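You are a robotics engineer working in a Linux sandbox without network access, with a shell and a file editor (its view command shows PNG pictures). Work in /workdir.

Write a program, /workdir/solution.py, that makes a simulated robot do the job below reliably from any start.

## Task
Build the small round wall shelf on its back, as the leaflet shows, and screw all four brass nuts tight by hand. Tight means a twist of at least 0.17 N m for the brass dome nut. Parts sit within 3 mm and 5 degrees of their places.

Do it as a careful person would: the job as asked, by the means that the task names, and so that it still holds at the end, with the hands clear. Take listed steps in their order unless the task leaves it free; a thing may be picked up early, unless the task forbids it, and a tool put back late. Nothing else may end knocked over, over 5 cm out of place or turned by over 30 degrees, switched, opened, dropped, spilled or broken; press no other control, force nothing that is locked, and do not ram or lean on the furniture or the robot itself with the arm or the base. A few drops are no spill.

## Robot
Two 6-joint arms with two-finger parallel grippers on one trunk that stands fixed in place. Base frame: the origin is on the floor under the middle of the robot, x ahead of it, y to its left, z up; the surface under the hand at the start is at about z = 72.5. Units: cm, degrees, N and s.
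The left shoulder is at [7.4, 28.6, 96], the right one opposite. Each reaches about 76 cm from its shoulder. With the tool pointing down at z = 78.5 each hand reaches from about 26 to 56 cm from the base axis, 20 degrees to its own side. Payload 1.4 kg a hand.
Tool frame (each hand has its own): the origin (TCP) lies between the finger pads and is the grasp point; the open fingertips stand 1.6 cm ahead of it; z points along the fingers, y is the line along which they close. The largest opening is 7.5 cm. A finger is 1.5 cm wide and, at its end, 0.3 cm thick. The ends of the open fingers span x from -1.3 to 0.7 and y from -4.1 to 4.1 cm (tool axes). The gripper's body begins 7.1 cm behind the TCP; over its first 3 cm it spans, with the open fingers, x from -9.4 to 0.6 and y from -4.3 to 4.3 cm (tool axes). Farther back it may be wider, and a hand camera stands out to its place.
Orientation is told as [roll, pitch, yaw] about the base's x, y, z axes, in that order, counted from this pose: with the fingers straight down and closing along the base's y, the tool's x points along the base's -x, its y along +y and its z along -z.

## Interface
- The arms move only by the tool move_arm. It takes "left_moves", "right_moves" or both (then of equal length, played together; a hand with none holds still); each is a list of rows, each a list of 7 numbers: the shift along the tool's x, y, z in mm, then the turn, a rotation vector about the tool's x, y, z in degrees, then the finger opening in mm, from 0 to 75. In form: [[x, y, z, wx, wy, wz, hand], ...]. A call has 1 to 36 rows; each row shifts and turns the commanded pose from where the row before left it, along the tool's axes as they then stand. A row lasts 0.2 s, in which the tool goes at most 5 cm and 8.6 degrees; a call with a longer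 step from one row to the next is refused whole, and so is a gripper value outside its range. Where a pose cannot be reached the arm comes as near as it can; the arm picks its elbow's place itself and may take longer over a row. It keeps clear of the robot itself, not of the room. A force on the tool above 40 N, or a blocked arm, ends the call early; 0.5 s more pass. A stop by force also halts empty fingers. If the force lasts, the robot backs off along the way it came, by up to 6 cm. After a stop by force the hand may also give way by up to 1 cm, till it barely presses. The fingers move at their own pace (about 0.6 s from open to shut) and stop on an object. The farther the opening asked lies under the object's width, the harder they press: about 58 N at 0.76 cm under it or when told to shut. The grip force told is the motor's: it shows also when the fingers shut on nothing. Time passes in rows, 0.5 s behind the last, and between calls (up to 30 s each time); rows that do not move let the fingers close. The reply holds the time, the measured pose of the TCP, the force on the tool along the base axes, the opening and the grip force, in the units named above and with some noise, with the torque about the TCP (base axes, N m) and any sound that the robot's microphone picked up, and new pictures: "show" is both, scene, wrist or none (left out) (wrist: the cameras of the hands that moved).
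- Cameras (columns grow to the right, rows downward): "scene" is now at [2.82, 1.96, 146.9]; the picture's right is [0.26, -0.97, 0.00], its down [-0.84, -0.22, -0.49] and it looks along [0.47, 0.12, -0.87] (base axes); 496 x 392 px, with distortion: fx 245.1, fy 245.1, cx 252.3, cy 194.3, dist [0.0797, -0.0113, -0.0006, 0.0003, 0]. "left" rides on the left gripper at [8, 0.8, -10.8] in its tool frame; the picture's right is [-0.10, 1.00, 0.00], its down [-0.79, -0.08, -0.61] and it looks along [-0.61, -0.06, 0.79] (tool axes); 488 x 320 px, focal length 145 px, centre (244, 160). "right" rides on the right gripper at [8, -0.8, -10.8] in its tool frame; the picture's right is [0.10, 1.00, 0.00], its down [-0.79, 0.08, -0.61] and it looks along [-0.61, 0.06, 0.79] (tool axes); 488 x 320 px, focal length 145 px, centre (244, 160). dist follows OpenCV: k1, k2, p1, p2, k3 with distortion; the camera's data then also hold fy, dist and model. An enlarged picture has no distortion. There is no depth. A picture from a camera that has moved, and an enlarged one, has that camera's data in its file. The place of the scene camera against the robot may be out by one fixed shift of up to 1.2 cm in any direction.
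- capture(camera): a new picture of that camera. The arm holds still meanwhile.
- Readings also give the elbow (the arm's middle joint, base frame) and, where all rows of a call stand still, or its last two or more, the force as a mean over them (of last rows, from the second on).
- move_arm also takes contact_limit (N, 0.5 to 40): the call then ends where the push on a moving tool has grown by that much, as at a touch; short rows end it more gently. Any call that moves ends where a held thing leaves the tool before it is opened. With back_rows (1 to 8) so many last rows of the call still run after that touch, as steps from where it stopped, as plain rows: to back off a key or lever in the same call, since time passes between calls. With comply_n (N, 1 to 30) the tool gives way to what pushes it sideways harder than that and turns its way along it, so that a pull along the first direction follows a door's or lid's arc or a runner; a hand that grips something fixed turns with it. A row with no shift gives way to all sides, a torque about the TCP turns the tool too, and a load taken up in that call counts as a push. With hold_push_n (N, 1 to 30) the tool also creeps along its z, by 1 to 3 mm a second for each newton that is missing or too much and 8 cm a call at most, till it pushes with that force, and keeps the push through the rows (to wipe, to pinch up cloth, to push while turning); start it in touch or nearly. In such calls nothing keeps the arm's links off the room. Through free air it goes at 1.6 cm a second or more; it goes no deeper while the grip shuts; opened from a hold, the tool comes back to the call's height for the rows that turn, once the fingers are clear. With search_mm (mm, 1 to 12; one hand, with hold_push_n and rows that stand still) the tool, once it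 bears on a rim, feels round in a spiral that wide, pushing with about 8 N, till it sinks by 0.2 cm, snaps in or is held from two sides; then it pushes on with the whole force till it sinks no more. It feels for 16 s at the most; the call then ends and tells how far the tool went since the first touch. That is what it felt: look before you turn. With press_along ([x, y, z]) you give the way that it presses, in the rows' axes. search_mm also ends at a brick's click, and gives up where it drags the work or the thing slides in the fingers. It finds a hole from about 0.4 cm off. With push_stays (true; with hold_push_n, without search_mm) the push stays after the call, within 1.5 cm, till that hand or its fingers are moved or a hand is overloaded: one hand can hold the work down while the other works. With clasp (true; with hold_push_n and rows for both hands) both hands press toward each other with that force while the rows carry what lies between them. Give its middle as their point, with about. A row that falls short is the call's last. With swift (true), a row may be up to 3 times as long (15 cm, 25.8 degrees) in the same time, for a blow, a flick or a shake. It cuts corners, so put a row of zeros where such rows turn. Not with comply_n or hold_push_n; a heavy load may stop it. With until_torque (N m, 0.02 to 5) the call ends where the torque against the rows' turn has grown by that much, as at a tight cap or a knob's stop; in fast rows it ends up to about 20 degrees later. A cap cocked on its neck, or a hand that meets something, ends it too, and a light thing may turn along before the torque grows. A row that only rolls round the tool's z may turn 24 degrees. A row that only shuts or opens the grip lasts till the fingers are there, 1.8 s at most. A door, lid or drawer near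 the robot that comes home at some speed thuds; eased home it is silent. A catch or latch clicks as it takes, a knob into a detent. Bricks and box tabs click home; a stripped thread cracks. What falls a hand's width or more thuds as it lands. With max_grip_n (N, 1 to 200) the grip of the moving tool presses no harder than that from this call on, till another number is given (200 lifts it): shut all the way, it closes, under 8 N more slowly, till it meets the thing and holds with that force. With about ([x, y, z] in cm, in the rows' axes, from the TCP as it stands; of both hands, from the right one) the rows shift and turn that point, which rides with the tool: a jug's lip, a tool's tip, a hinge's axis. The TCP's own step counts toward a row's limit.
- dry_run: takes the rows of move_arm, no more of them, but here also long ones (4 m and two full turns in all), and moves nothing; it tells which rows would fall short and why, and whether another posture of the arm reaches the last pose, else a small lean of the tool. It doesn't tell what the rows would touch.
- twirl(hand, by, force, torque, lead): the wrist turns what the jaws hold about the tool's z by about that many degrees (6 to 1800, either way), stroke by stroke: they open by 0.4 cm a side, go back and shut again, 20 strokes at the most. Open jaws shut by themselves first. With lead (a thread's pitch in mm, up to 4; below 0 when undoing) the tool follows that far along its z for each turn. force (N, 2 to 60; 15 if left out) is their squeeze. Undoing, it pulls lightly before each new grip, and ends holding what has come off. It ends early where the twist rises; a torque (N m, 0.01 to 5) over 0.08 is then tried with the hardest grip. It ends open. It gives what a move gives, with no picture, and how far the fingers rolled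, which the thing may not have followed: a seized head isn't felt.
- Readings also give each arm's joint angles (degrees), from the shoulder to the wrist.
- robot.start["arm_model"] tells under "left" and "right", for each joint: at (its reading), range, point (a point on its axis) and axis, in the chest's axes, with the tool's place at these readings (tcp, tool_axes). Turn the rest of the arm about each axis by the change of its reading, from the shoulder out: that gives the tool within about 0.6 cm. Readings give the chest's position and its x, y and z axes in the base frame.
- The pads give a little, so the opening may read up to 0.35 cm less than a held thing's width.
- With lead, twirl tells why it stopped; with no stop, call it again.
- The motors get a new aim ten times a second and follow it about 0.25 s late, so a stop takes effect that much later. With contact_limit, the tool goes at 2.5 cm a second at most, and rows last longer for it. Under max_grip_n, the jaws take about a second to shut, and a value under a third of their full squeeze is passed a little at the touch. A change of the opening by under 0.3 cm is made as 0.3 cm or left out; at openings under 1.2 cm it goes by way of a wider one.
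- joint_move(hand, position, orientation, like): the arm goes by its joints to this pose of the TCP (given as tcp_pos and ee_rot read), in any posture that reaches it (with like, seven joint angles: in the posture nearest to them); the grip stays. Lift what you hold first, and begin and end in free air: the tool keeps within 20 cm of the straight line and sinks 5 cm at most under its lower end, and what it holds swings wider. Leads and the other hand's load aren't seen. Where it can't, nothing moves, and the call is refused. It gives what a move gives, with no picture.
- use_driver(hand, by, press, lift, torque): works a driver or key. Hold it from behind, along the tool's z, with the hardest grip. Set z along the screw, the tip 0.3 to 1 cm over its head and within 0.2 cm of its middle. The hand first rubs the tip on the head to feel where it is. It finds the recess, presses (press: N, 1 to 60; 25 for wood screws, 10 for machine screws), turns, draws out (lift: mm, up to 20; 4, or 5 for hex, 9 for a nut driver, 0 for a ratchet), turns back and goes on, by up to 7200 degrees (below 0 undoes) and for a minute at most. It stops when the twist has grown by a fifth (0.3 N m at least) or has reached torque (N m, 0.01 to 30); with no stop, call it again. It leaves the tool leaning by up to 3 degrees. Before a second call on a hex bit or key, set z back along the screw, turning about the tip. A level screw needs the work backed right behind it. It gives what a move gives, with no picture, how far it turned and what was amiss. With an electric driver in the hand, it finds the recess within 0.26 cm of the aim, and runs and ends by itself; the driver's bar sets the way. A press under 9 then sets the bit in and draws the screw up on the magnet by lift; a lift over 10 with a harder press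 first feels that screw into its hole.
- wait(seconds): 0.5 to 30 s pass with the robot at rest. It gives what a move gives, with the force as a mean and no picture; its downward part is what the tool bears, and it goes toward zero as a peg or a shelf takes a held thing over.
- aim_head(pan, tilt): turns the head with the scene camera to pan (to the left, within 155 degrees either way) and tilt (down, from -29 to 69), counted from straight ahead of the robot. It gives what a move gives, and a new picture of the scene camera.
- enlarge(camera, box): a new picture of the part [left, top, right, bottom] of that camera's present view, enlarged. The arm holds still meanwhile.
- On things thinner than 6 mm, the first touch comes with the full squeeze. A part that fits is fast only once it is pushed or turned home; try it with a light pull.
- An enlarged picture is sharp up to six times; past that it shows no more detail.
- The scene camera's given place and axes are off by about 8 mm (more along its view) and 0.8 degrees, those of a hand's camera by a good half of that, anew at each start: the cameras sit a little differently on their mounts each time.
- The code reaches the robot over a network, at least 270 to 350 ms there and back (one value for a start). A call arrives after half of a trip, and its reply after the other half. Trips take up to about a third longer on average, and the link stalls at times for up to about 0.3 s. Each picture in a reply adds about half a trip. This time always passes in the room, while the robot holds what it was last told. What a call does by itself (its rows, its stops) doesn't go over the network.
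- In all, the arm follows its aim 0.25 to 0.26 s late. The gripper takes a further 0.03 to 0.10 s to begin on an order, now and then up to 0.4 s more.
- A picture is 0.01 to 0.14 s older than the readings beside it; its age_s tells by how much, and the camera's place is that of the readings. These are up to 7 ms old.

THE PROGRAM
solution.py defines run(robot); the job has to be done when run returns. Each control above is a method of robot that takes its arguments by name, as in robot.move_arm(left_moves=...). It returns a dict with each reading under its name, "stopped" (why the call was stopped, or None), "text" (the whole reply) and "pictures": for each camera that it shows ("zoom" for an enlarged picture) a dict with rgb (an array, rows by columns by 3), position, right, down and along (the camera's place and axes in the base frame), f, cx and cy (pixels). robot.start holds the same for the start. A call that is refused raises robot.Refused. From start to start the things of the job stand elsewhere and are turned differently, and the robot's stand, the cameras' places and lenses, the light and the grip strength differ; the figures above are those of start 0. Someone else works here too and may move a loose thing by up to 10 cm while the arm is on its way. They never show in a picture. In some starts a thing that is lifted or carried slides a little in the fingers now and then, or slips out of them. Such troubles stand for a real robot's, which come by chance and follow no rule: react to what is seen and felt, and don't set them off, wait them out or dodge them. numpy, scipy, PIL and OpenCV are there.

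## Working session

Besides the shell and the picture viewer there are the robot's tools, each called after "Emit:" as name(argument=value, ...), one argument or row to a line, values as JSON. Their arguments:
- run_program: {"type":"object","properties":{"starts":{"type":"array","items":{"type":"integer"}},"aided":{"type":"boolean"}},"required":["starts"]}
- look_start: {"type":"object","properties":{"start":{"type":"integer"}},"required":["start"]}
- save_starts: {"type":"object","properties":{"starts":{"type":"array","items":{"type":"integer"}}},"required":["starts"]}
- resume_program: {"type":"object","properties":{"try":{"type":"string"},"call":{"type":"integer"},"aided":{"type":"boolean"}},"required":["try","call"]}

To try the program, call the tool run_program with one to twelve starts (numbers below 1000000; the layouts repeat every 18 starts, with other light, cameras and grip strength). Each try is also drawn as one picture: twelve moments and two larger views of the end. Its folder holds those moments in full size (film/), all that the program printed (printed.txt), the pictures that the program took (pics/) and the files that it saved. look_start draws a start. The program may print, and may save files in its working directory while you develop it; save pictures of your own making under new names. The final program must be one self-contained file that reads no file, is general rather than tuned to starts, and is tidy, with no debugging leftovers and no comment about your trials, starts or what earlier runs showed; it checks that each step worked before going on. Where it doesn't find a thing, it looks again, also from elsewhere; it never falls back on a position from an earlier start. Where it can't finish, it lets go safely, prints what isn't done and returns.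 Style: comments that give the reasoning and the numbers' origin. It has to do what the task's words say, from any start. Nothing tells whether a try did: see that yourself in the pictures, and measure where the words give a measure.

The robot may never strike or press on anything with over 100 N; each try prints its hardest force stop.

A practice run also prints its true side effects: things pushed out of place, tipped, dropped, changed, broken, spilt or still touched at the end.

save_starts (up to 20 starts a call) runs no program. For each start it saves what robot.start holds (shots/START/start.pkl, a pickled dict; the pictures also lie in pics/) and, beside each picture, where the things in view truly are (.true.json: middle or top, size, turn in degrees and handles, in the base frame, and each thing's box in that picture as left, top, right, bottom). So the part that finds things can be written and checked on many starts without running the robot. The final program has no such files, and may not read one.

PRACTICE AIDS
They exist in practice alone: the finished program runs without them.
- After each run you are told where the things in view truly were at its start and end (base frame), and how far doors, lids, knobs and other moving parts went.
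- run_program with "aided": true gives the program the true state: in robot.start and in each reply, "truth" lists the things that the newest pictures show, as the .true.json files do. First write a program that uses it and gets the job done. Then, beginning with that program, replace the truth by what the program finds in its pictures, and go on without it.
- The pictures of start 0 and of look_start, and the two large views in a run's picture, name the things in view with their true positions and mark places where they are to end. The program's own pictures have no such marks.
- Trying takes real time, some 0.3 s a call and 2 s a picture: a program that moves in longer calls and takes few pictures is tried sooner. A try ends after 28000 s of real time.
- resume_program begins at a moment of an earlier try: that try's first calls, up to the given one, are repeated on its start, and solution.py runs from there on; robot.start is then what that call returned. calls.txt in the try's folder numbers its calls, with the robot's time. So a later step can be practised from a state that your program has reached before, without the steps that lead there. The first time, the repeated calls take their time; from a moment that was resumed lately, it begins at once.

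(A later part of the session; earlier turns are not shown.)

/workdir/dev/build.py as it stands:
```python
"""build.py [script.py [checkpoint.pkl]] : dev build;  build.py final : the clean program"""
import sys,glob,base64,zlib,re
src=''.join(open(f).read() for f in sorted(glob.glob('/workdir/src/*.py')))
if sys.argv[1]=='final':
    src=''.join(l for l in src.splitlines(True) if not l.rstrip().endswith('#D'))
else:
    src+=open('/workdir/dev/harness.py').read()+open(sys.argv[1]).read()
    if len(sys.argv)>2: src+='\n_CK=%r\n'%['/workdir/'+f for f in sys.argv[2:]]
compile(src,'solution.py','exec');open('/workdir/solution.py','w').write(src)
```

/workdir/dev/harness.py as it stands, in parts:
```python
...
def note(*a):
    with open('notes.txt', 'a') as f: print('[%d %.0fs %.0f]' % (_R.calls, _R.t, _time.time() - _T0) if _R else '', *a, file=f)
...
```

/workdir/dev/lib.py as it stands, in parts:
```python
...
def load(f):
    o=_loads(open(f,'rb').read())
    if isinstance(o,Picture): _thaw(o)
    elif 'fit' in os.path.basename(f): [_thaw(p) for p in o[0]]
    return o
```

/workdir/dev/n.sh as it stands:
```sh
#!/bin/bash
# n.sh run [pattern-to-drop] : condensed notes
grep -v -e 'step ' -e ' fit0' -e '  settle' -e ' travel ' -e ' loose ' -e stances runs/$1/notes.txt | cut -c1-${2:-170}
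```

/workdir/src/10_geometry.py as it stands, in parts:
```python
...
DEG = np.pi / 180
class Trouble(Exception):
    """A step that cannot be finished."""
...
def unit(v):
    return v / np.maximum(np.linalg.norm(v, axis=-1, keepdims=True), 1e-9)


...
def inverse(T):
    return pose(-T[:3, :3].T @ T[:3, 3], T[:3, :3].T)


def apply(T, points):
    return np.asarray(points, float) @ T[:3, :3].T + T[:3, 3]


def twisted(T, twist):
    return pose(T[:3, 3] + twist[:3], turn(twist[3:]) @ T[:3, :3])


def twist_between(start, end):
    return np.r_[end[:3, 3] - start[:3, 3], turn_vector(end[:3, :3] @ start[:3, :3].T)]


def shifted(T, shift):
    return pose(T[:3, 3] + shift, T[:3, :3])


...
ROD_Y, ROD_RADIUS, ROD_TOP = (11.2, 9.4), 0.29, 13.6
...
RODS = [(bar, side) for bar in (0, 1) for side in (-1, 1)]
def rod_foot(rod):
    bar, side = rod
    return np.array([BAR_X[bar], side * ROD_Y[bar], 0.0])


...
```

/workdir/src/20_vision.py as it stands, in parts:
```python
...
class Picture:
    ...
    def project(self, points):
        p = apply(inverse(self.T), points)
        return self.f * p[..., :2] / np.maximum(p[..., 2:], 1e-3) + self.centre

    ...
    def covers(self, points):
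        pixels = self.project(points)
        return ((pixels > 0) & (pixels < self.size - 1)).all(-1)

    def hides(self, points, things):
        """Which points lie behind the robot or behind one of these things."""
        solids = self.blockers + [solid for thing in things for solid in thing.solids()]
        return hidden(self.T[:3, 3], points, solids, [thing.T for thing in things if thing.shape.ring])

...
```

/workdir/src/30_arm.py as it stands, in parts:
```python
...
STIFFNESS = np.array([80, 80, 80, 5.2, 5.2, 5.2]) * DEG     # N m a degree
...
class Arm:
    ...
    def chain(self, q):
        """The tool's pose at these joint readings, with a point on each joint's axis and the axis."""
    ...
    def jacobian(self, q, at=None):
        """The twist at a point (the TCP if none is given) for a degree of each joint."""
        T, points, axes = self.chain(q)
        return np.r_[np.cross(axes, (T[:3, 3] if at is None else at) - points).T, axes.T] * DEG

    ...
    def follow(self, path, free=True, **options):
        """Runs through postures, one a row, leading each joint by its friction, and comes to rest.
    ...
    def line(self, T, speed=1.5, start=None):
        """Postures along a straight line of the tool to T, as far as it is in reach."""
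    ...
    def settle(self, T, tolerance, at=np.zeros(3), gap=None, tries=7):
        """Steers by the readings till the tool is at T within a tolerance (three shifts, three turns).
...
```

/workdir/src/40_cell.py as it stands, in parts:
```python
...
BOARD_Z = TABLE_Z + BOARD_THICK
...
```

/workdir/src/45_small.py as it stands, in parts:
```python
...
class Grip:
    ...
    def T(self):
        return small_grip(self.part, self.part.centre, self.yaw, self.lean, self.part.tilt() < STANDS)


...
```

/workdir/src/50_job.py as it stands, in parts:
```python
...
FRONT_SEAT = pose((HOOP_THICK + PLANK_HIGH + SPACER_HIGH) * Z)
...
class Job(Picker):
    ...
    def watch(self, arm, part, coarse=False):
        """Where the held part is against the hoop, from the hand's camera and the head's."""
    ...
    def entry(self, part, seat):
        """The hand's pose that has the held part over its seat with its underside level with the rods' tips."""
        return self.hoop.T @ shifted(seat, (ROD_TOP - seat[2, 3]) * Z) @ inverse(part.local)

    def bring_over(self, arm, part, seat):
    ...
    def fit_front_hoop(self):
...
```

Emit:
resume_program(
  try="019_start16",
  call=270,
  aided=true,
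)

```text
start 16: the program ran to its end; ended at 499 s after 40 calls; force stops 0; side effects: front hoop is still touched; picture: runs/021_start16/film.png
truly, at the start (base frame, cm): front hoop middle [35.5, 48.0, 75.6], turned -90.0 degrees; long drilled plank middle [35.5, -13.5, 78.4], turned -180.0 degrees; short drilled plank middle [35.5, -7.0, 78.4], turned -180.0 degrees; white spacer middle [35.9, -19.2, 73.9], turned 83.0 degrees; white spacer middle [22.3, -16.6, 73.9], turned -66.0 degrees; white spacer middle [43.8, -20.2, 73.9], turned -87.0 degrees; brass dome nut middle [17.7, -20.3, 73.9], turned -25.0 degrees; brass dome nut middle [32.0, -25.5, 74.2], turned 90.0 degrees; brass dome nut middle [39.0, -25.5, 74.2], turned 90.0 degrees; brass dome nut middle [45.6, -24.2, 74.2], turned 126.0 degrees; back hoop middle [35.5, 14.0, 80.2], turned -90.0 degrees; hoop shelf job board middle [35.5, 18.0, 74.0], turned -90.0 degrees; checked duster middle [66.5, -17.7, 74.6], its own corners [[64.1, -19.3, 72.6], [69.2, -9.0, 72.6], [69.1, -13.6, 76.9], [57.9, -28.7, 72.6]], 21% lying open
truly, at the end (base frame, cm): front hoop middle [35.4, 14.1, 86.4], turned -90.0 degrees; long drilled plank middle [40.4, 14.0, 79.3], turned -90.0 degrees; short drilled plank middle [28.4, 14.1, 79.3], turned -90.0 degrees; white spacer middle [28.4, 23.5, 84.8], turned 140.0 degrees; white spacer middle [40.4, 25.2, 84.8], turned 13.0 degrees; white spacer middle [28.4, 4.6, 84.8], turned -78.0 degrees; white spacer middle [40.4, 2.9, 84.8], turned -59.0 degrees; brass dome nut middle [32.0, -25.5, 74.2], turned 90.0 degrees; brass dome nut middle [39.0, -25.5, 74.2], turned 90.0 degrees; brass dome nut middle [45.6, -24.2, 74.2], turned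 126.0 degrees; back hoop middle [35.4, 14.0, 80.2], turned -90.0 degrees; hoop shelf job board middle [35.5, 18.0, 74.0], turned -90.0 degrees; orange t-shirt middle [66.8, 7.4, 75.7], its own corners (two of the hem, then the upper outer ends) [[58.9, 7.0, 72.6], [66.1, 7.8, 72.6], [71.7, -2.4, 72.6], [61.3, 15.1, 72.6]], the middle of its top edge [75.2, 5.2, 73.0], 21% lying open; checked duster middle [66.5, -17.7, 74.6], its own corners [[64.1, -19.3, 72.6], [69.2, -9.0, 72.6], [69.1, -13.6, 76.9], [57.9, -28.7, 72.6]], 21% lying open
Traceback (most recent call last):
  File "solution.py", line 1845, in run
    try: dev_run(_R, job)
         ~~~~~~~^^^^^^^^^
  File "solution.py", line 1863, in dev_run
    j.fit_front_hoop()
    ~~~~~~~~~~~~~~~~^^
  File "solution.py", line 1765, in fit_front_hoop
    self.put_on_rods(arm, front, FRONT_SEAT, (0.04, 0.04, 0.22, 0.6, 0.6, 0.2))
    ~~~~~~~~~~~~~~~~^^^^^^^^^^^^^^^^^^^^^^^^^^^^^^^^^^^^^^^^^^^^^^^^^^^^^^^^^^^
  File "solution.py", line 1861, in put
    raise Trouble('end')
<run_path>.Trouble: end
```

```bash
cd /workdir; grep -h 'TRUTH\|DIP' runs/021*/notes.txt | cut -c1-290
```

```text
[302 491s 80] DIP [ 0.13  1.33  0.01 -0.1   0.01  0.01] rel [-0.05  0.05 -0.18  0.24 -0.08 -0.06]
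[302 491s 80] dip TRUTH [([35.4, 14.1, 87.3], -90.0, 0), ([35.4, 14.0, 80.2], -90.0, 0)] rel [-0.05  0.05 -0.18  0.24 -0.08 -0.06] F [-1.3, 1.6, -1.7] [-0.27 -0.06  0.05] [ 34.6   37.1   81.03  68.43 100.1  -52.06]
[305 494s 90] push 4.5 TRUTH [([35.4, 14.1, 87.1], -90.0, 1), ([35.4, 14.0, 80.2], -90.0, 0)] rel [-0.04  0.05 -0.43  0.25  0.58 -0.09] F [-4.5, 3.4, 3.8] [-0.1   0.4   0.21] [ 34.64  37.95  80.62  68.68 100.19 -52.08]
[308 497s 100] push 6.0 TRUTH [([35.4, 14.1, 86.4], -90.0, 3), ([35.4, 14.0, 80.2], -90.0, 0)] rel [ 0.02  0.07 -1.17  1.66  1.73 -0.11] F [-2.2, 1.5, 4.1] [-0.04  0.4   0.26] [ 34.77  39.38  80.44  68.42 100.48 -52.07]
```

```bash
cd /workdir; dev/n.sh 019_start3 220 | sed -n 1,16p; ls runs/019_start3/fit00[89]*jpg; python3 -c "
import cv2,numpy as np,glob
fs=[sorted(glob.glob('runs/019_start3/fit0090*.jpg'))[-1],'runs/019_start3/fit0093_040.jpg']
cv2.imwrite('/tmp/a.png',cv2.resize(np.vstack([cv2.imread(f) for f in fs]),None,fx=.8,fy=.8,interpolation=cv2.INTER_AREA))"
```

```text
[26 47s 40] CHECKPOINT survey
[28 50s 43] grip 24 0 [ 0.  -2.   7.8] [ 0.    0.57 -0.82] [ 13.48  10.14 141.34  -5.3   97.09   8.24]
[35 63s 56] width 1.36
[36 63s 57] grip is [ 0.14 -0.04 -0.04  0.46  0.43 -0.16]
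[46 82s 83] pre [-0.01  0.02 -0.14 -0.27  0.31 -0.04] bias [ 0.06 -0.1  -0.42  0.54  0.1  -0.02]
[49 85s 90] DIP [-0.01  1.58  0.02 -0.09 -0.    0.  ] rel [-0.07 -0.06 -0.77 -0.11  0.35  0.05]
[52 89s 98] rel [ 0.01 -0.02  8.01  0.09  0.08  0.03] hoop [39.35  3.5  73.4 ] -0.3136849683853637
[55 94s 105] rel [ 0.07  0.01  3.48  0.3  -0.28  0.05] hoop [39.34  3.5  73.4 ] -0.3398800431941503
[58 98s 114] rel [ 0.15  0.05  0.11  0.27 -0.42 -0.02] hoop [39.34  3.5  73.41] -0.31290616084695017
[60 102s 120] CHECKPOINT long
[62 108s 124] grip -3 0 [0.  0.  7.8] [ 0.    0.26 -0.97] [ 20.37  28.17 109.02  29.31  94.57  16.93]
[67 117s 135] width 1.36
[68 117s 136] grip is [-0.13  0.03 -0.11 -0.18 -0.53  0.17]
[84 142s 168] pre [-0.    0.02 -0.14 -0.06  0.56 -0.08] bias [-0.    0.1  -1.06  0.49  0.15  0.08]
[87 145s 173] DIP [-0.04  1.66 -0.03 -0.01  0.02  0.03] rel [-0.06 -0.11 -0.61 -0.53 -0.09  0.09]
[90 149s 183] rel [ 0.07 -0.05 11.25 -4.91 -0.76  0.09] hoop [39.35  3.5  73.41] -0.29965772851950756
runs/019_start3/fit0081_033.jpg
runs/019_start3/fit0084_034.jpg
runs/019_start3/fit0087_035.jpg
runs/019_start3/fit0090_036.jpg
runs/019_start3/fit0090_037.jpg
runs/019_start3/fit0093_038.jpg
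runs/019_start3/fit0093_039.jpg
runs/019_start3/fit0093_040.jpg
runs/019_start3/fit0096_041.jpg
runs/019_start3/fit0096_042.jpg
runs/019_start3/fit0096_043.jpg
runs/019_start3/fit0099_044.jpg
runs/019_start3/fit0099_045.jpg
runs/019_start3/fit0099_046.jpg
```

View /tmp/a.png

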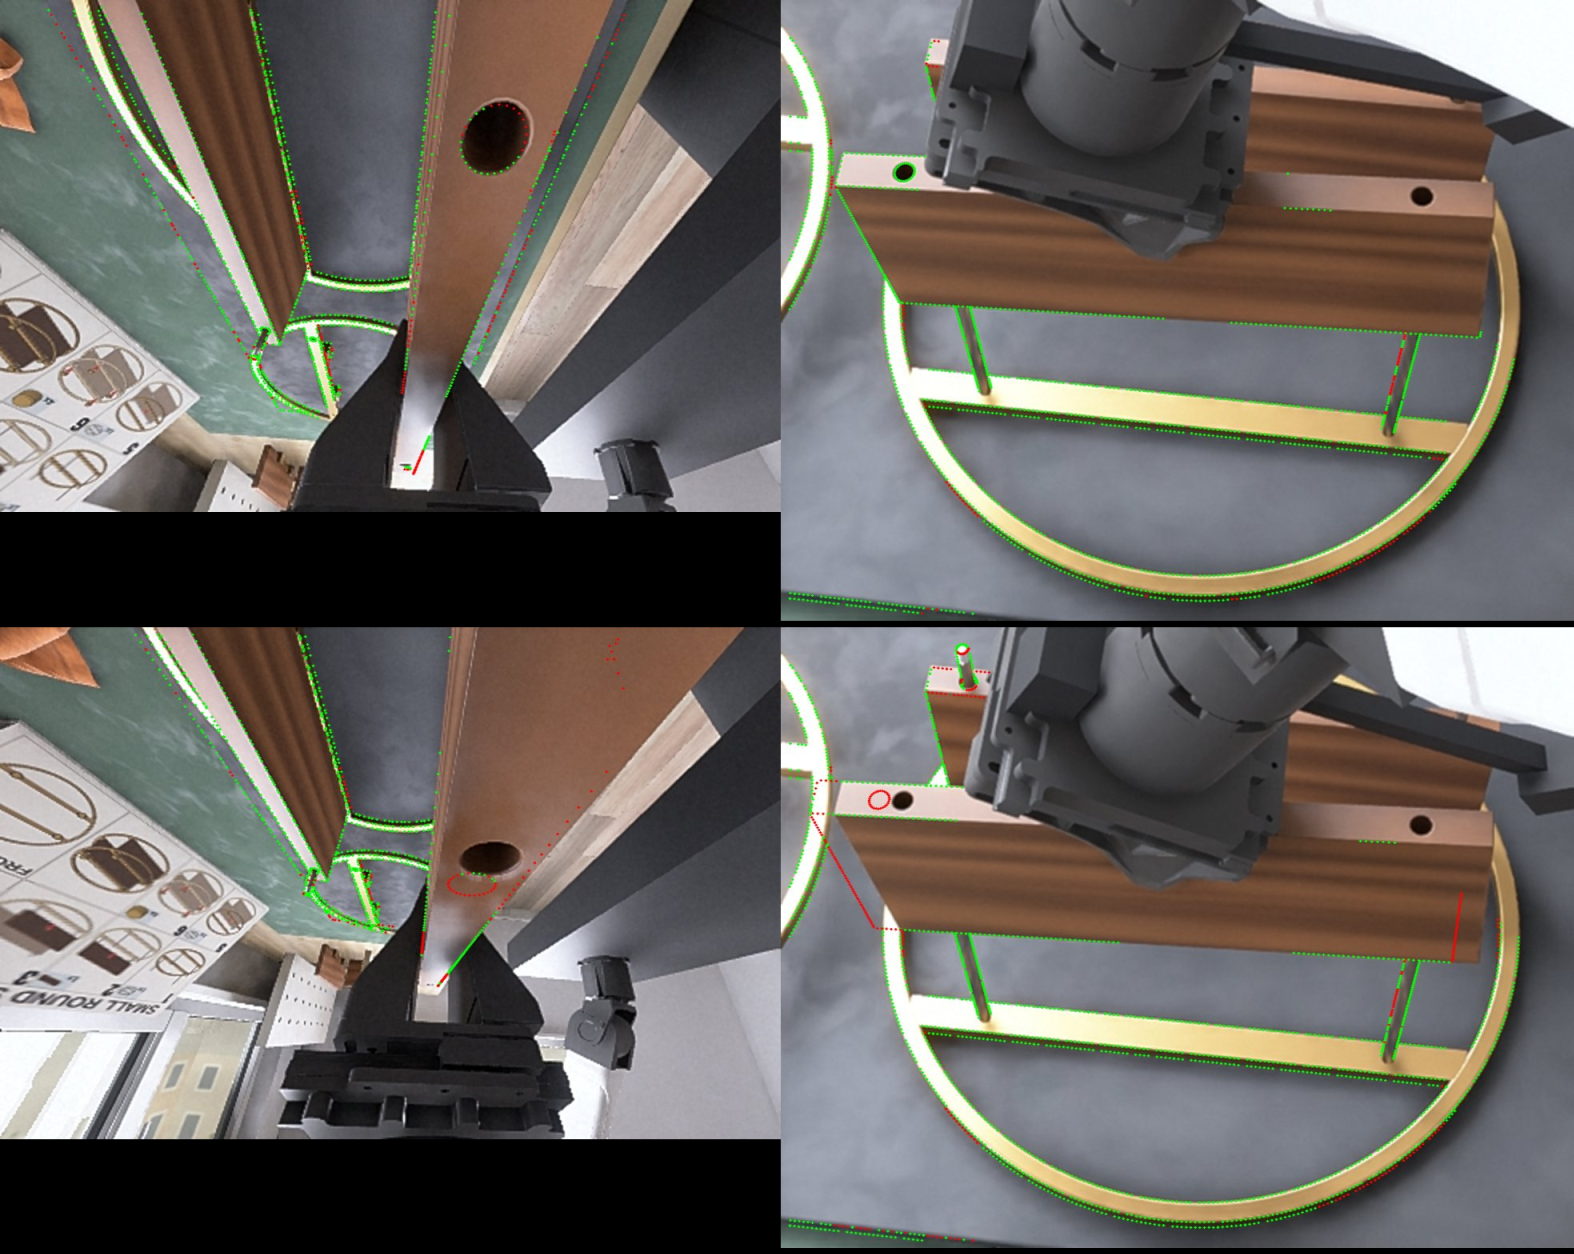

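```bash
cd /workdir; for s in 0 2; do dev/n.sh 019_start$s 150 | grep -A3 -m1 DIP; done; grep -h -A8 ' DIP ' runs/016*/notes.txt | grep ' rel ' | grep -v DIP | cut -c1-80 | head -8
cat > /tmp/r.py <<'E'
import sys; sys.path.insert(0,'/workdir/dev')
from lib import *
import glob
# find hand pictures with a rod top near the camera
best=[]
for f in glob.glob('/workdir/runs/019_start16/fit0[12]*.pkl'):
    pics,bodies,free,others,c=load(f)
    hoop=[b for b in others if b.shape.ring][0] if others else None
    if hoop is None: continue
    for k,p in enumerate(pics):
        for rod in RODS:
            pt=apply(hoop.T,rod_foot(rod)+12.8*Z); d=np.linalg.norm(pt-p.T[:3,3])
            if p.covers(pt[None])[0] and not p.hides(pt[None]+0.4*unit(p.T[:3,3]-pt),list(bodies))[0]: best.append((p.f/d*np.hypot(*(unit(pt-p.T[:3,3])[:2])),f,k,p.project(pt)))
best.sort(key=lambda b:-b[0]); ims=[]
for s,f,k,u in best[:40:5]:
    p=load(f)[0][k]; im=cv2.getRectSubPix(p.image,(160,160),tuple(map(float,u))); ims.append(cv2.resize(im,None,fx=3,fy=3,interpolation=cv2.INTER_CUBIC)); print(round(s),f)
cv2.imwrite('/tmp/a.png',np.vstack([np.hstack(ims[:4]),np.hstack(ims[4:8])])[...,::-1].clip(0,255).astype(np.uint8))
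E
cat dev/lib.py; python3 /tmp/r.py
```

```text
[52 98s 100] DIP [-0.01  1.06  0.19 -0.29  0.12  0.03] rel [-0.05  0.01 -0.66 -0.23  0.31  0.09]
[55 102s 112] rel [ 0.16 -0.04 11.02 -4.54 -0.26  0.26] hoop [45.32  8.5  73.4 ] -0.36898418253985776
[58 109s 135] rel [ 2.07  2.12 11.68  6.54 -4.71  0.17] hoop [45.32  8.5  73.4 ] -0.36898418253985776
[61 117s 158] rel [ 0.71  0.01 11.66  5.23 -5.15 -3.53] hoop [47.16  9.99 73.4 ] 1.2936319707612467
[53 96s 103] DIP [-0.03  1.42 -0.26  0.03  0.03 -0.06] rel [-0.12 -0.03 -0.83 -0.32  1.07  0.07]
[56 100s 114] rel [-0.08  0.78 11.13 -3.84 -0.61  1.11] hoop [49.02  5.57 73.4 ] 0.4645466846682085
[59 107s 137] rel [  3.48   2.67  13.6    9.08 -14.43   5.26] hoop [49.02  5.57 73.4 ] 0.4645466846682085
[62 115s 160] rel [  3.55   2.66  13.52   8.74 -14.39   4.97] hoop [49.02  5.57 73.4 ] 0.4645466846682085
[54 89s] rel [ 0.01 -0.03  8.07  0.15  0.28  0.01] hoop [45.21  8.47 73.4 ] -0.1
[57 93s] rel [ 0.02  0.07  3.67  0.39 -0.16  0.03] hoop [45.2   8.47 73.4 ] -0.1
[60 98s] rel [-0.03  0.05  0.05  0.29  0.24 -0.04] hoop [45.19  8.46 73.4 ] -0.1
[89 149s] rel [-0.09 -0.12  7.77 -0.17  0.59 -0.07] hoop [45.17  8.44 73.41] -0.
[92 153s] rel [ 0.07 -0.06  3.58  0.13 -0.17  0.05] hoop [45.16  8.42 73.41] -0.
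[95 158s] rel [-0.08 -0.12  0.07 -0.13  0.3   0.12] hoop [45.14  8.42 73.41] -0.
[52 83s] rel [-0.06 -0.03  8.99  1.42 -0.46 -0.41] hoop [50.83  4.13 73.4 ] 0.42
[55 88s] rel [ 0.04  0.05  3.73  0.62 -0.24 -0.23] hoop [50.82  4.06 73.4 ] 0.58
import glob,sys,os
exec(''.join(open(f).read() for f in sorted(glob.glob('/workdir/src/*.py')))+open('/workdir/dev/harness.py').read())
_SAVE=False
def note(*a): print(*a)
def load(f):
    o=_loads(open(f,'rb').read())
    if isinstance(o,Picture): _thaw(o)
    elif 'fit' in os.path.basename(f): [_thaw(p) for p in o[0]]
    return o
33 /workdir/runs/019_start16/fit0268_097.pkl
26 /workdir/runs/019_start16/fit0226_085.pkl
23 /workdir/runs/019_start16/fit0216_084.pkl
19 /workdir/runs/019_start16/fit0261_095.pkl
15 /workdir/runs/019_start16/fit0156_053.pkl
11 /workdir/runs/019_start16/fit0216_084.pkl
8 /workdir/runs/019_start16/fit0141_050.pkl
6 /workdir/runs/019_start16/fit0101_039.pkl
```

View /tmp/a.png

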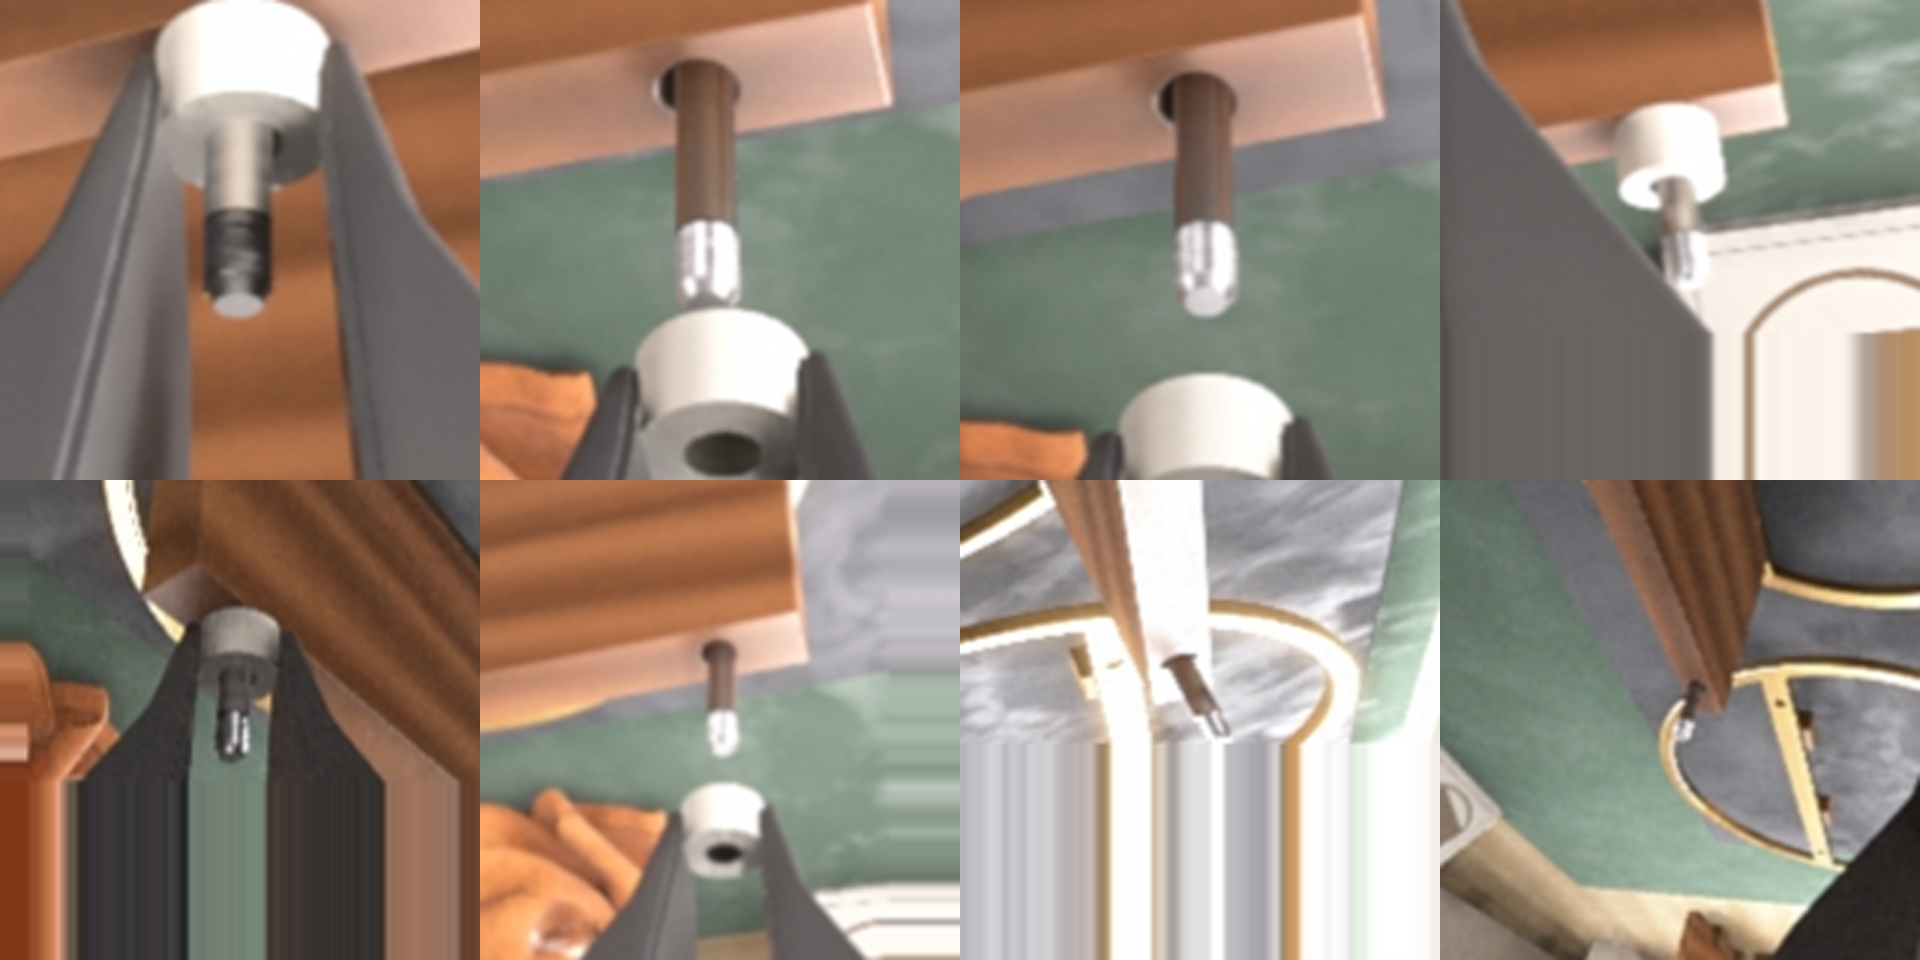

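```bash
cd /workdir; cat > dev/s2.py <<'E'
def dev_run(robot, j):
    arm, front = j.left, j.front
    def rel(): return twist_between(j.entry(front, FRONT_SEAT) @ front.local, front.T) / [1, 1, 1, DEG, DEG, DEG]
    def put(arm, part, seat, tol, short=0):
        j.bring_over(arm, part, seat)
        for dx, dy, dyaw in ((0.03, -0.08, 0), (0.1, 0, 0), (-0.07, -0.05, 0), (0.03, -0.03, 0.35), (0.03, -0.03, -0.35), (0.06, -0.14, 0)):
            def goal(): return twisted(j.entry(part, seat) @ part.local, np.array([dx, dy, 0, 0, 0, dyaw * DEG])) @ inverse(part.local)
            for _ in range(5):
                arm.settle(goal(), tol, part.local[:3, 3], gap=0.45)
                j.watch(arm, part)
                if arm.settle(goal(), tol, part.local[:3, 3], gap=0.45, tries=0) < 1.4: break
            start = arm.q
            note('TRY', dx, dy, dyaw, 'pre', rel())
            step = (BOARD_Z + ROD_TOP - 1.1 - part.T[2, 3]) / arm.jacobian(arm.q, part.T[:3, 3])[2, 1] * np.eye(6)[1]
            arm.follow([start + step * k / 4 for k in range(1, 5)], free=False)
            j.watch(arm, part)
            note('GOT', rel(), 'j2 lack %.2f' % (start + step - arm.q)[1], 'rods', np.array([apply(part.T, rod_foot(r))[2] for r in RODS]) - BOARD_Z - ROD_TOP)
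            arm.follow(arm.line(shifted(j.entry(part, seat), 0.9 * Z), 0.5)[0], free=False)
        raise Trouble('end')
    j.__class__.put_on_rods = staticmethod(put)
    try: j.fit_front_hoop()
    except Trouble: pass
E
python3 dev/build.py dev/s2.py runs/019_start16/ck0270.pkl
```

```text
(no output)
```

Emit:
resume_program(
  try="019_start16",
  call=270,
)

```text
start 16: the program ran to its end; ended at 608 s after 120 calls; force stops 0; side effects: front hoop is still touched; picture: runs/022_start16/film.png
truly, at the start (base frame, cm): front hoop middle [35.5, 48.0, 75.6], turned -90.0 degrees; long drilled plank middle [35.5, -13.5, 78.4], turned -180.0 degrees; short drilled plank middle [35.5, -7.0, 78.4], turned -180.0 degrees; white spacer middle [35.9, -19.2, 73.9], turned 83.0 degrees; white spacer middle [22.3, -16.6, 73.9], turned -66.0 degrees; white spacer middle [43.8, -20.2, 73.9], turned -87.0 degrees; brass dome nut middle [17.7, -20.3, 73.9], turned -25.0 degrees; brass dome nut middle [32.0, -25.5, 74.2], turned 90.0 degrees; brass dome nut middle [39.0, -25.5, 74.2], turned 90.0 degrees; brass dome nut middle [45.6, -24.2, 74.2], turned 126.0 degrees; back hoop middle [35.5, 14.0, 80.2], turned -90.0 degrees; hoop shelf job board middle [35.5, 18.0, 74.0], turned -90.0 degrees; checked duster middle [66.5, -17.7, 74.6], its own corners [[64.1, -19.3, 72.6], [69.2, -9.0, 72.6], [69.1, -13.6, 76.9], [57.9, -28.7, 72.6]], 21% lying open
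truly, at the end (base frame, cm): front hoop middle [35.7, 13.8, 89.0], turned -90.0 degrees; long drilled plank middle [40.4, 14.0, 79.3], turned -90.0 degrees; short drilled plank middle [28.4, 14.1, 79.3], turned -90.0 degrees; white spacer middle [28.4, 23.4, 84.8], turned 140.0 degrees; white spacer middle [40.5, 25.2, 84.8], turned 13.0 degrees; white spacer middle [28.4, 4.6, 84.8], turned -78.0 degrees; white spacer middle [40.4, 2.9, 84.8], turned -59.0 degrees; brass dome nut middle [32.0, -25.5, 74.2], turned 90.0 degrees; brass dome nut middle [39.0, -25.5, 74.2], turned 90.0 degrees; brass dome nut middle [45.6, -24.2, 74.2], turned 126.0 degrees; back hoop middle [35.4, 14.0, 80.2], turned -90.0 degrees; hoop shelf job board middle [35.5, 18.0, 74.0], turned -90.0 degrees; orange t-shirt middle [66.8, 7.4, 75.7], its own corners (two of the hem, then the upper outer ends) [[58.9, 7.0, 72.6], [66.1, 7.8, 72.6], [71.7, -2.4, 72.6], [61.3, 15.1, 72.6]], the middle of its top edge [75.2, 5.2, 73.0], 21% lying open; checked duster middle [66.5, -17.7, 74.6], its own corners [[64.1, -19.3, 72.6], [69.2, -9.0, 72.6], [69.1, -13.6, 76.9], [57.9, -28.7, 72.6]], 21% lying open
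```

```bash
cd /workdir; grep -h 'TRY\|GOT' runs/022*/notes.txt | cut -c1-290
```

```text
[309 500s 87] TRY 0.03 -0.08 0 pre [ 0.09 -0.16  0.5  -0.65 -0.44  0.07]
[312 504s 97] GOT [-0.05 -0.06 -0.19  0.08  0.57  0.05] j2 lack 1.60 rods [-0.21 -0.18 -0.09 -0.07]
[320 515s 115] TRY 0.1 0 0 pre [ 0.16 -0.03  0.32 -0.2  -0.3   0.06]
[323 519s 124] GOT [ 0.01  0.05 -0.32  0.36  0.85  0.05] j2 lack 1.20 rods [-0.42 -0.29 -0.23 -0.12]
[346 548s 172] TRY -0.07 -0.05 0 pre [ 0.05 -0.14  0.5  -0.6  -0.9  -0.18]
[349 552s 181] GOT [-0.06 -0.   -0.26  0.11  0.3  -0.09] j2 lack 1.48 rods [-0.26 -0.22 -0.19 -0.16]
[357 564s 196] TRY 0.03 -0.03 0.35 pre [ 0.08 -0.1   0.4   0.18 -0.65  0.29]
[360 568s 204] GOT [-0.05  0.   -0.26  0.36  0.56  0.4 ] j2 lack 1.51 rods [-0.33 -0.2  -0.2  -0.09]
[375 587s 241] TRY 0.03 -0.03 -0.35 pre [ 0.13 -0.06  0.36 -0.2  -0.24 -0.22]
[378 591s 250] GOT [ 0.01  0.01 -0.26  0.53  1.07 -0.25] j2 lack 1.05 rods [-0.4  -0.2  -0.15  0.01]
[386 601s 275] TRY 0.06 -0.14 0 pre [ 0.2  -0.16  0.41 -0.52 -0.52 -0.  ]
[389 605s 284] GOT [ 0.06 -0.07 -0.21  0.09  0.33 -0.  ] j2 lack 1.64 rods [-0.2  -0.17 -0.12 -0.1 ]
```

```bash
cd /workdir; cat > /tmp/f.py <<'E'
import sys; sys.path.insert(0,'/workdir/dev')
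from lib import *
import pickle
def recs(f):
    out=[]
    with open(f,'rb') as h:
        while True:
            try: out.append(pickle.load(h))
            except EOFError: return out
for run in ('022_start16','019_start6'):
    print(run)
    for side,q0,q1,way,cmd,q,lt,load,free,q5 in recs('/workdir/runs/%s/follow.pkl'%run)[:34]:
        if way[1]: print(side[0],'free' if free else '    ','q2 %.0f'%q[1],'want %.1f got %.1f'%(q1[1]-q0[1],q[1]-q0[1]),'lag %.2f'%(cmd[1]-q[1]),'load %.2f'%(lt[1]/STIFFNESS[1]),'| j3 got %.1f lag %.2f'%(q[2]-q0[2],cmd[2]-q[2]))
E
python3 /tmp/f.py
```

```text
022_start16
l free q2 26 want 38.4 got 38.2 lag 0.67 load 0.00 | j3 got -39.6 lag 1.52
l free q2 32 want 6.5 got 5.8 lag 1.27 load 0.00 | j3 got 5.9 lag 0.58
l free q2 37 want 5.7 got 5.5 lag 1.23 load 0.00 | j3 got 1.4 lag 0.20
l free q2 33 want -5.7 got -4.8 lag -2.72 load -0.33 | j3 got -2.3 lag -1.29
l free q2 34 want 2.0 got 1.9 lag 0.50 load -0.34 | j3 got -29.4 lag 0.36
l free q2 34 want -0.7 got -0.4 lag -2.67 load -0.35 | j3 got -1.2 lag -1.84
l free q2 35 want 1.2 got 1.1 lag 0.44 load -0.34 | j3 got 0.4 lag 0.93
l      q2 38 want 3.0 got 1.4 lag 1.96 load -0.33 | j3 got -0.1 lag -0.66
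l      q2 37 want -1.1 got -0.8 lag -2.85 load -0.34 | j3 got -1.7 lag -0.94
l      q2 38 want 2.6 got 1.4 lag 1.52 load -0.33 | j3 got -0.3 lag 0.22
l      q2 38 want -1.6 got -0.2 lag -4.01 load -0.33 | j3 got -0.1 lag -1.73
l free q2 38 want -1.8 got -0.5 lag -3.94 load -0.33 | j3 got 0.5 lag 1.29
l free q2 36 want -1.3 got -2.0 lag -2.89 load -0.34 | j3 got 0.7 lag 0.86
l      q2 38 want 3.0 got 1.5 lag 1.95 load -0.33 | j3 got -0.0 lag -0.33
l      q2 38 want -0.8 got -0.6 lag -2.84 load -0.33 | j3 got -1.9 lag -1.06
l      q2 39 want 2.8 got 1.3 lag 1.99 load -0.33 | j3 got -0.0 lag 0.13
l      q2 39 want -1.3 got -0.1 lag -3.79 load -0.33 | j3 got -0.1 lag -1.68
l free q2 38 want -1.5 got -0.8 lag -3.28 load -0.33 | j3 got 0.9 lag 0.80
l      q2 40 want 2.8 got 1.7 lag 1.24 load -0.33 | j3 got -0.7 lag 0.31
l      q2 39 want -1.8 got -0.2 lag -4.66 load -0.33 | j3 got -0.0 lag -0.49
l free q2 39 want -1.6 got -0.5 lag -4.17 load -0.33 | j3 got 0.6 lag 0.71
l      q2 39 want 2.8 got 1.2 lag 1.37 load -0.33 | j3 got 0.0 lag -0.35
l      q2 37 want -1.1 got -2.2 lag -2.78 load -0.34 | j3 got -1.2 lag -1.01
019_start6
r free q2 20 want 12.7 got 13.2 lag 0.99 load 0.00 | j3 got -10.7 lag -1.05
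l free q2 19 want -0.6 got -0.3 lag -1.77 load 0.00 | j3 got 5.2 lag 1.07
l free q2 13 want -5.8 got -5.7 lag -1.77 load 0.00 | j3 got 17.0 lag 1.01
l free q2 19 want 5.6 got 5.7 lag 1.23 load 0.00 | j3 got -22.3 lag -1.21
r free q2 34 want 14.6 got 14.3 lag 1.72 load 0.00 | j3 got -16.1 lag -1.64
r free q2 31 want -3.3 got -2.4 lag -2.28 load 0.00 | j3 got 13.9 lag 1.39
r free q2 26 want -5.4 got -5.8 lag -1.58 load 0.00 | j3 got 7.0 lag 0.55
r free q2 19 want -7.1 got -6.5 lag 0.80 load 0.00 | j3 got 55.1 lag 0.55
r free q2 30 want 11.4 got 11.4 lag 1.03 load 0.00 | j3 got -0.1 lag -1.07
r free q2 20 want -9.9 got -10.4 lag -2.05 load -0.54 | j3 got -0.4 lag -1.83
r free q2 55 want 35.3 got 35.0 lag -2.05 load -0.72 | j3 got -99.1 lag 0.64
r free q2 58 want 1.3 got 2.6 lag -0.74 load -0.72 | j3 got -0.2 lag 1.74
r      q2 58 want 1.5 got 0.1 lag 1.13 load -0.72 | j3 got 0.8 lag -0.77
r      q2 59 want 1.5 got 1.1 lag 0.07 load -0.72 | j3 got -1.2 lag 0.41
r      q2 59 want -1.1 got -0.2 lag -3.70 load -0.72 | j3 got 0.1 lag 1.59
r free q2 58 want -1.2 got -0.5 lag -3.42 load -0.72 | j3 got 3.2 lag -0.17
r      q2 58 want 1.4 got 0.1 lag 0.66 load -0.72 | j3 got -0.0 lag -0.50
r      q2 58 want 1.5 got 0.0 lag 0.80 load -0.72 | j3 got 0.1 lag -0.66
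r      q2 58 want 1.4 got 0.2 lag 0.54 load -0.72 | j3 got -0.2 lag -0.34
r      q2 58 want -0.2 got -0.2 lag -3.31 load -0.72 | j3 got 0.2 lag 0.69
r      q2 58 want 1.5 got 0.2 lag 0.59 load -0.72 | j3 got -0.2 lag -0.34
r      q2 58 want -0.2 got -0.1 lag -3.37 load -0.72 | j3 got 0.1 lag 0.80
r      q2 59 want 1.6 got 0.4 lag 0.52 load -0.72 | j3 got -0.7 lag 0.22
r      q2 59 want -0.4 got -0.0 lag -3.63 load -0.72 | j3 got -0.1 lag 1.50
r      q2 59 want 1.6 got 1.0 lag 0.04 load -0.72 | j3 got -0.2 lag 0.13
r      q2 59 want -1.0 got -0.5 lag -3.76 load -0.72 | j3 got 0.6 lag 0.75
```

```bash
cd /workdir; cat > /tmp/f2.py <<'E'
import sys; sys.path.insert(0,'/workdir/dev')
from lib import *
import pickle,glob
def recs(f):
    out=[]
    with open(f,'rb') as h:
        while True:
            try: out.append(pickle.load(h))
            except EOFError: return out
job,_=load('/workdir/runs/019_start16/ck0026.pkl')
out=[]
for f in glob.glob('/workdir/runs/01[789]*/follow.pkl'):
    for side,q0,q1,way,cmd,q,lt,ld,free,q5 in recs(f):
        a=job.left if side=='left' else job.right
        T,p,_=a.chain(q); c=apply(T,a.camera.local[:3,3])
        u=p[2]-p[1]; s=np.clip((c-p[1])@u/(u@u),0,1)
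        out.append((np.linalg.norm(c-p[1]-s*u),f[14:26],q.round(),abs(q-q1).max().round(1)))
for o in sorted(out,key=lambda o:o[0])[:12]: print(*o)
E
python3 /tmp/f2.py
```

```text
6.67155662126872 019_start11/ [ -8. -18. 134.  63.  89.  -6.] 21.0
7.019702018562476 019_start3/f [ -4.  -1. 142.  41.  90.  -2.] 1.0
7.032923376111347 019_start3/f [ -6.  -2. 141.  41.  89.  -2.] 1.6
9.63647798491727 019_start16/ [ 16. -16. 139.  35.  92.   5.] 0.2
9.690297062859084 019_start16/ [ 16. -16. 137.  38.  91.   4.] 0.7
9.771743062760699 019_start16/ [ 16. -16. 138.  36.  92.   5.] 0.8
9.789956922271083 019_start16/ [ 16. -12. 139.  35.  92.   6.] 0.6
9.831221400545534 019_start16/ [ 16. -12. 144.  27.  91.   4.] 1.2
10.795160810434794 019_start16/ [ 17. -19. 137.  35.  92.   6.] 0.8
12.708437887540203 019_start16/ [ 15. -20. 136.  32. 102.  19.] 0.7
13.238038301791336 019_start11/ [  4. -13. 130.  36.  91.   4.] 0.3
13.393093206819996 018_start0/f [  1.  11. 136.  27.  91.   1.] 0.4
```

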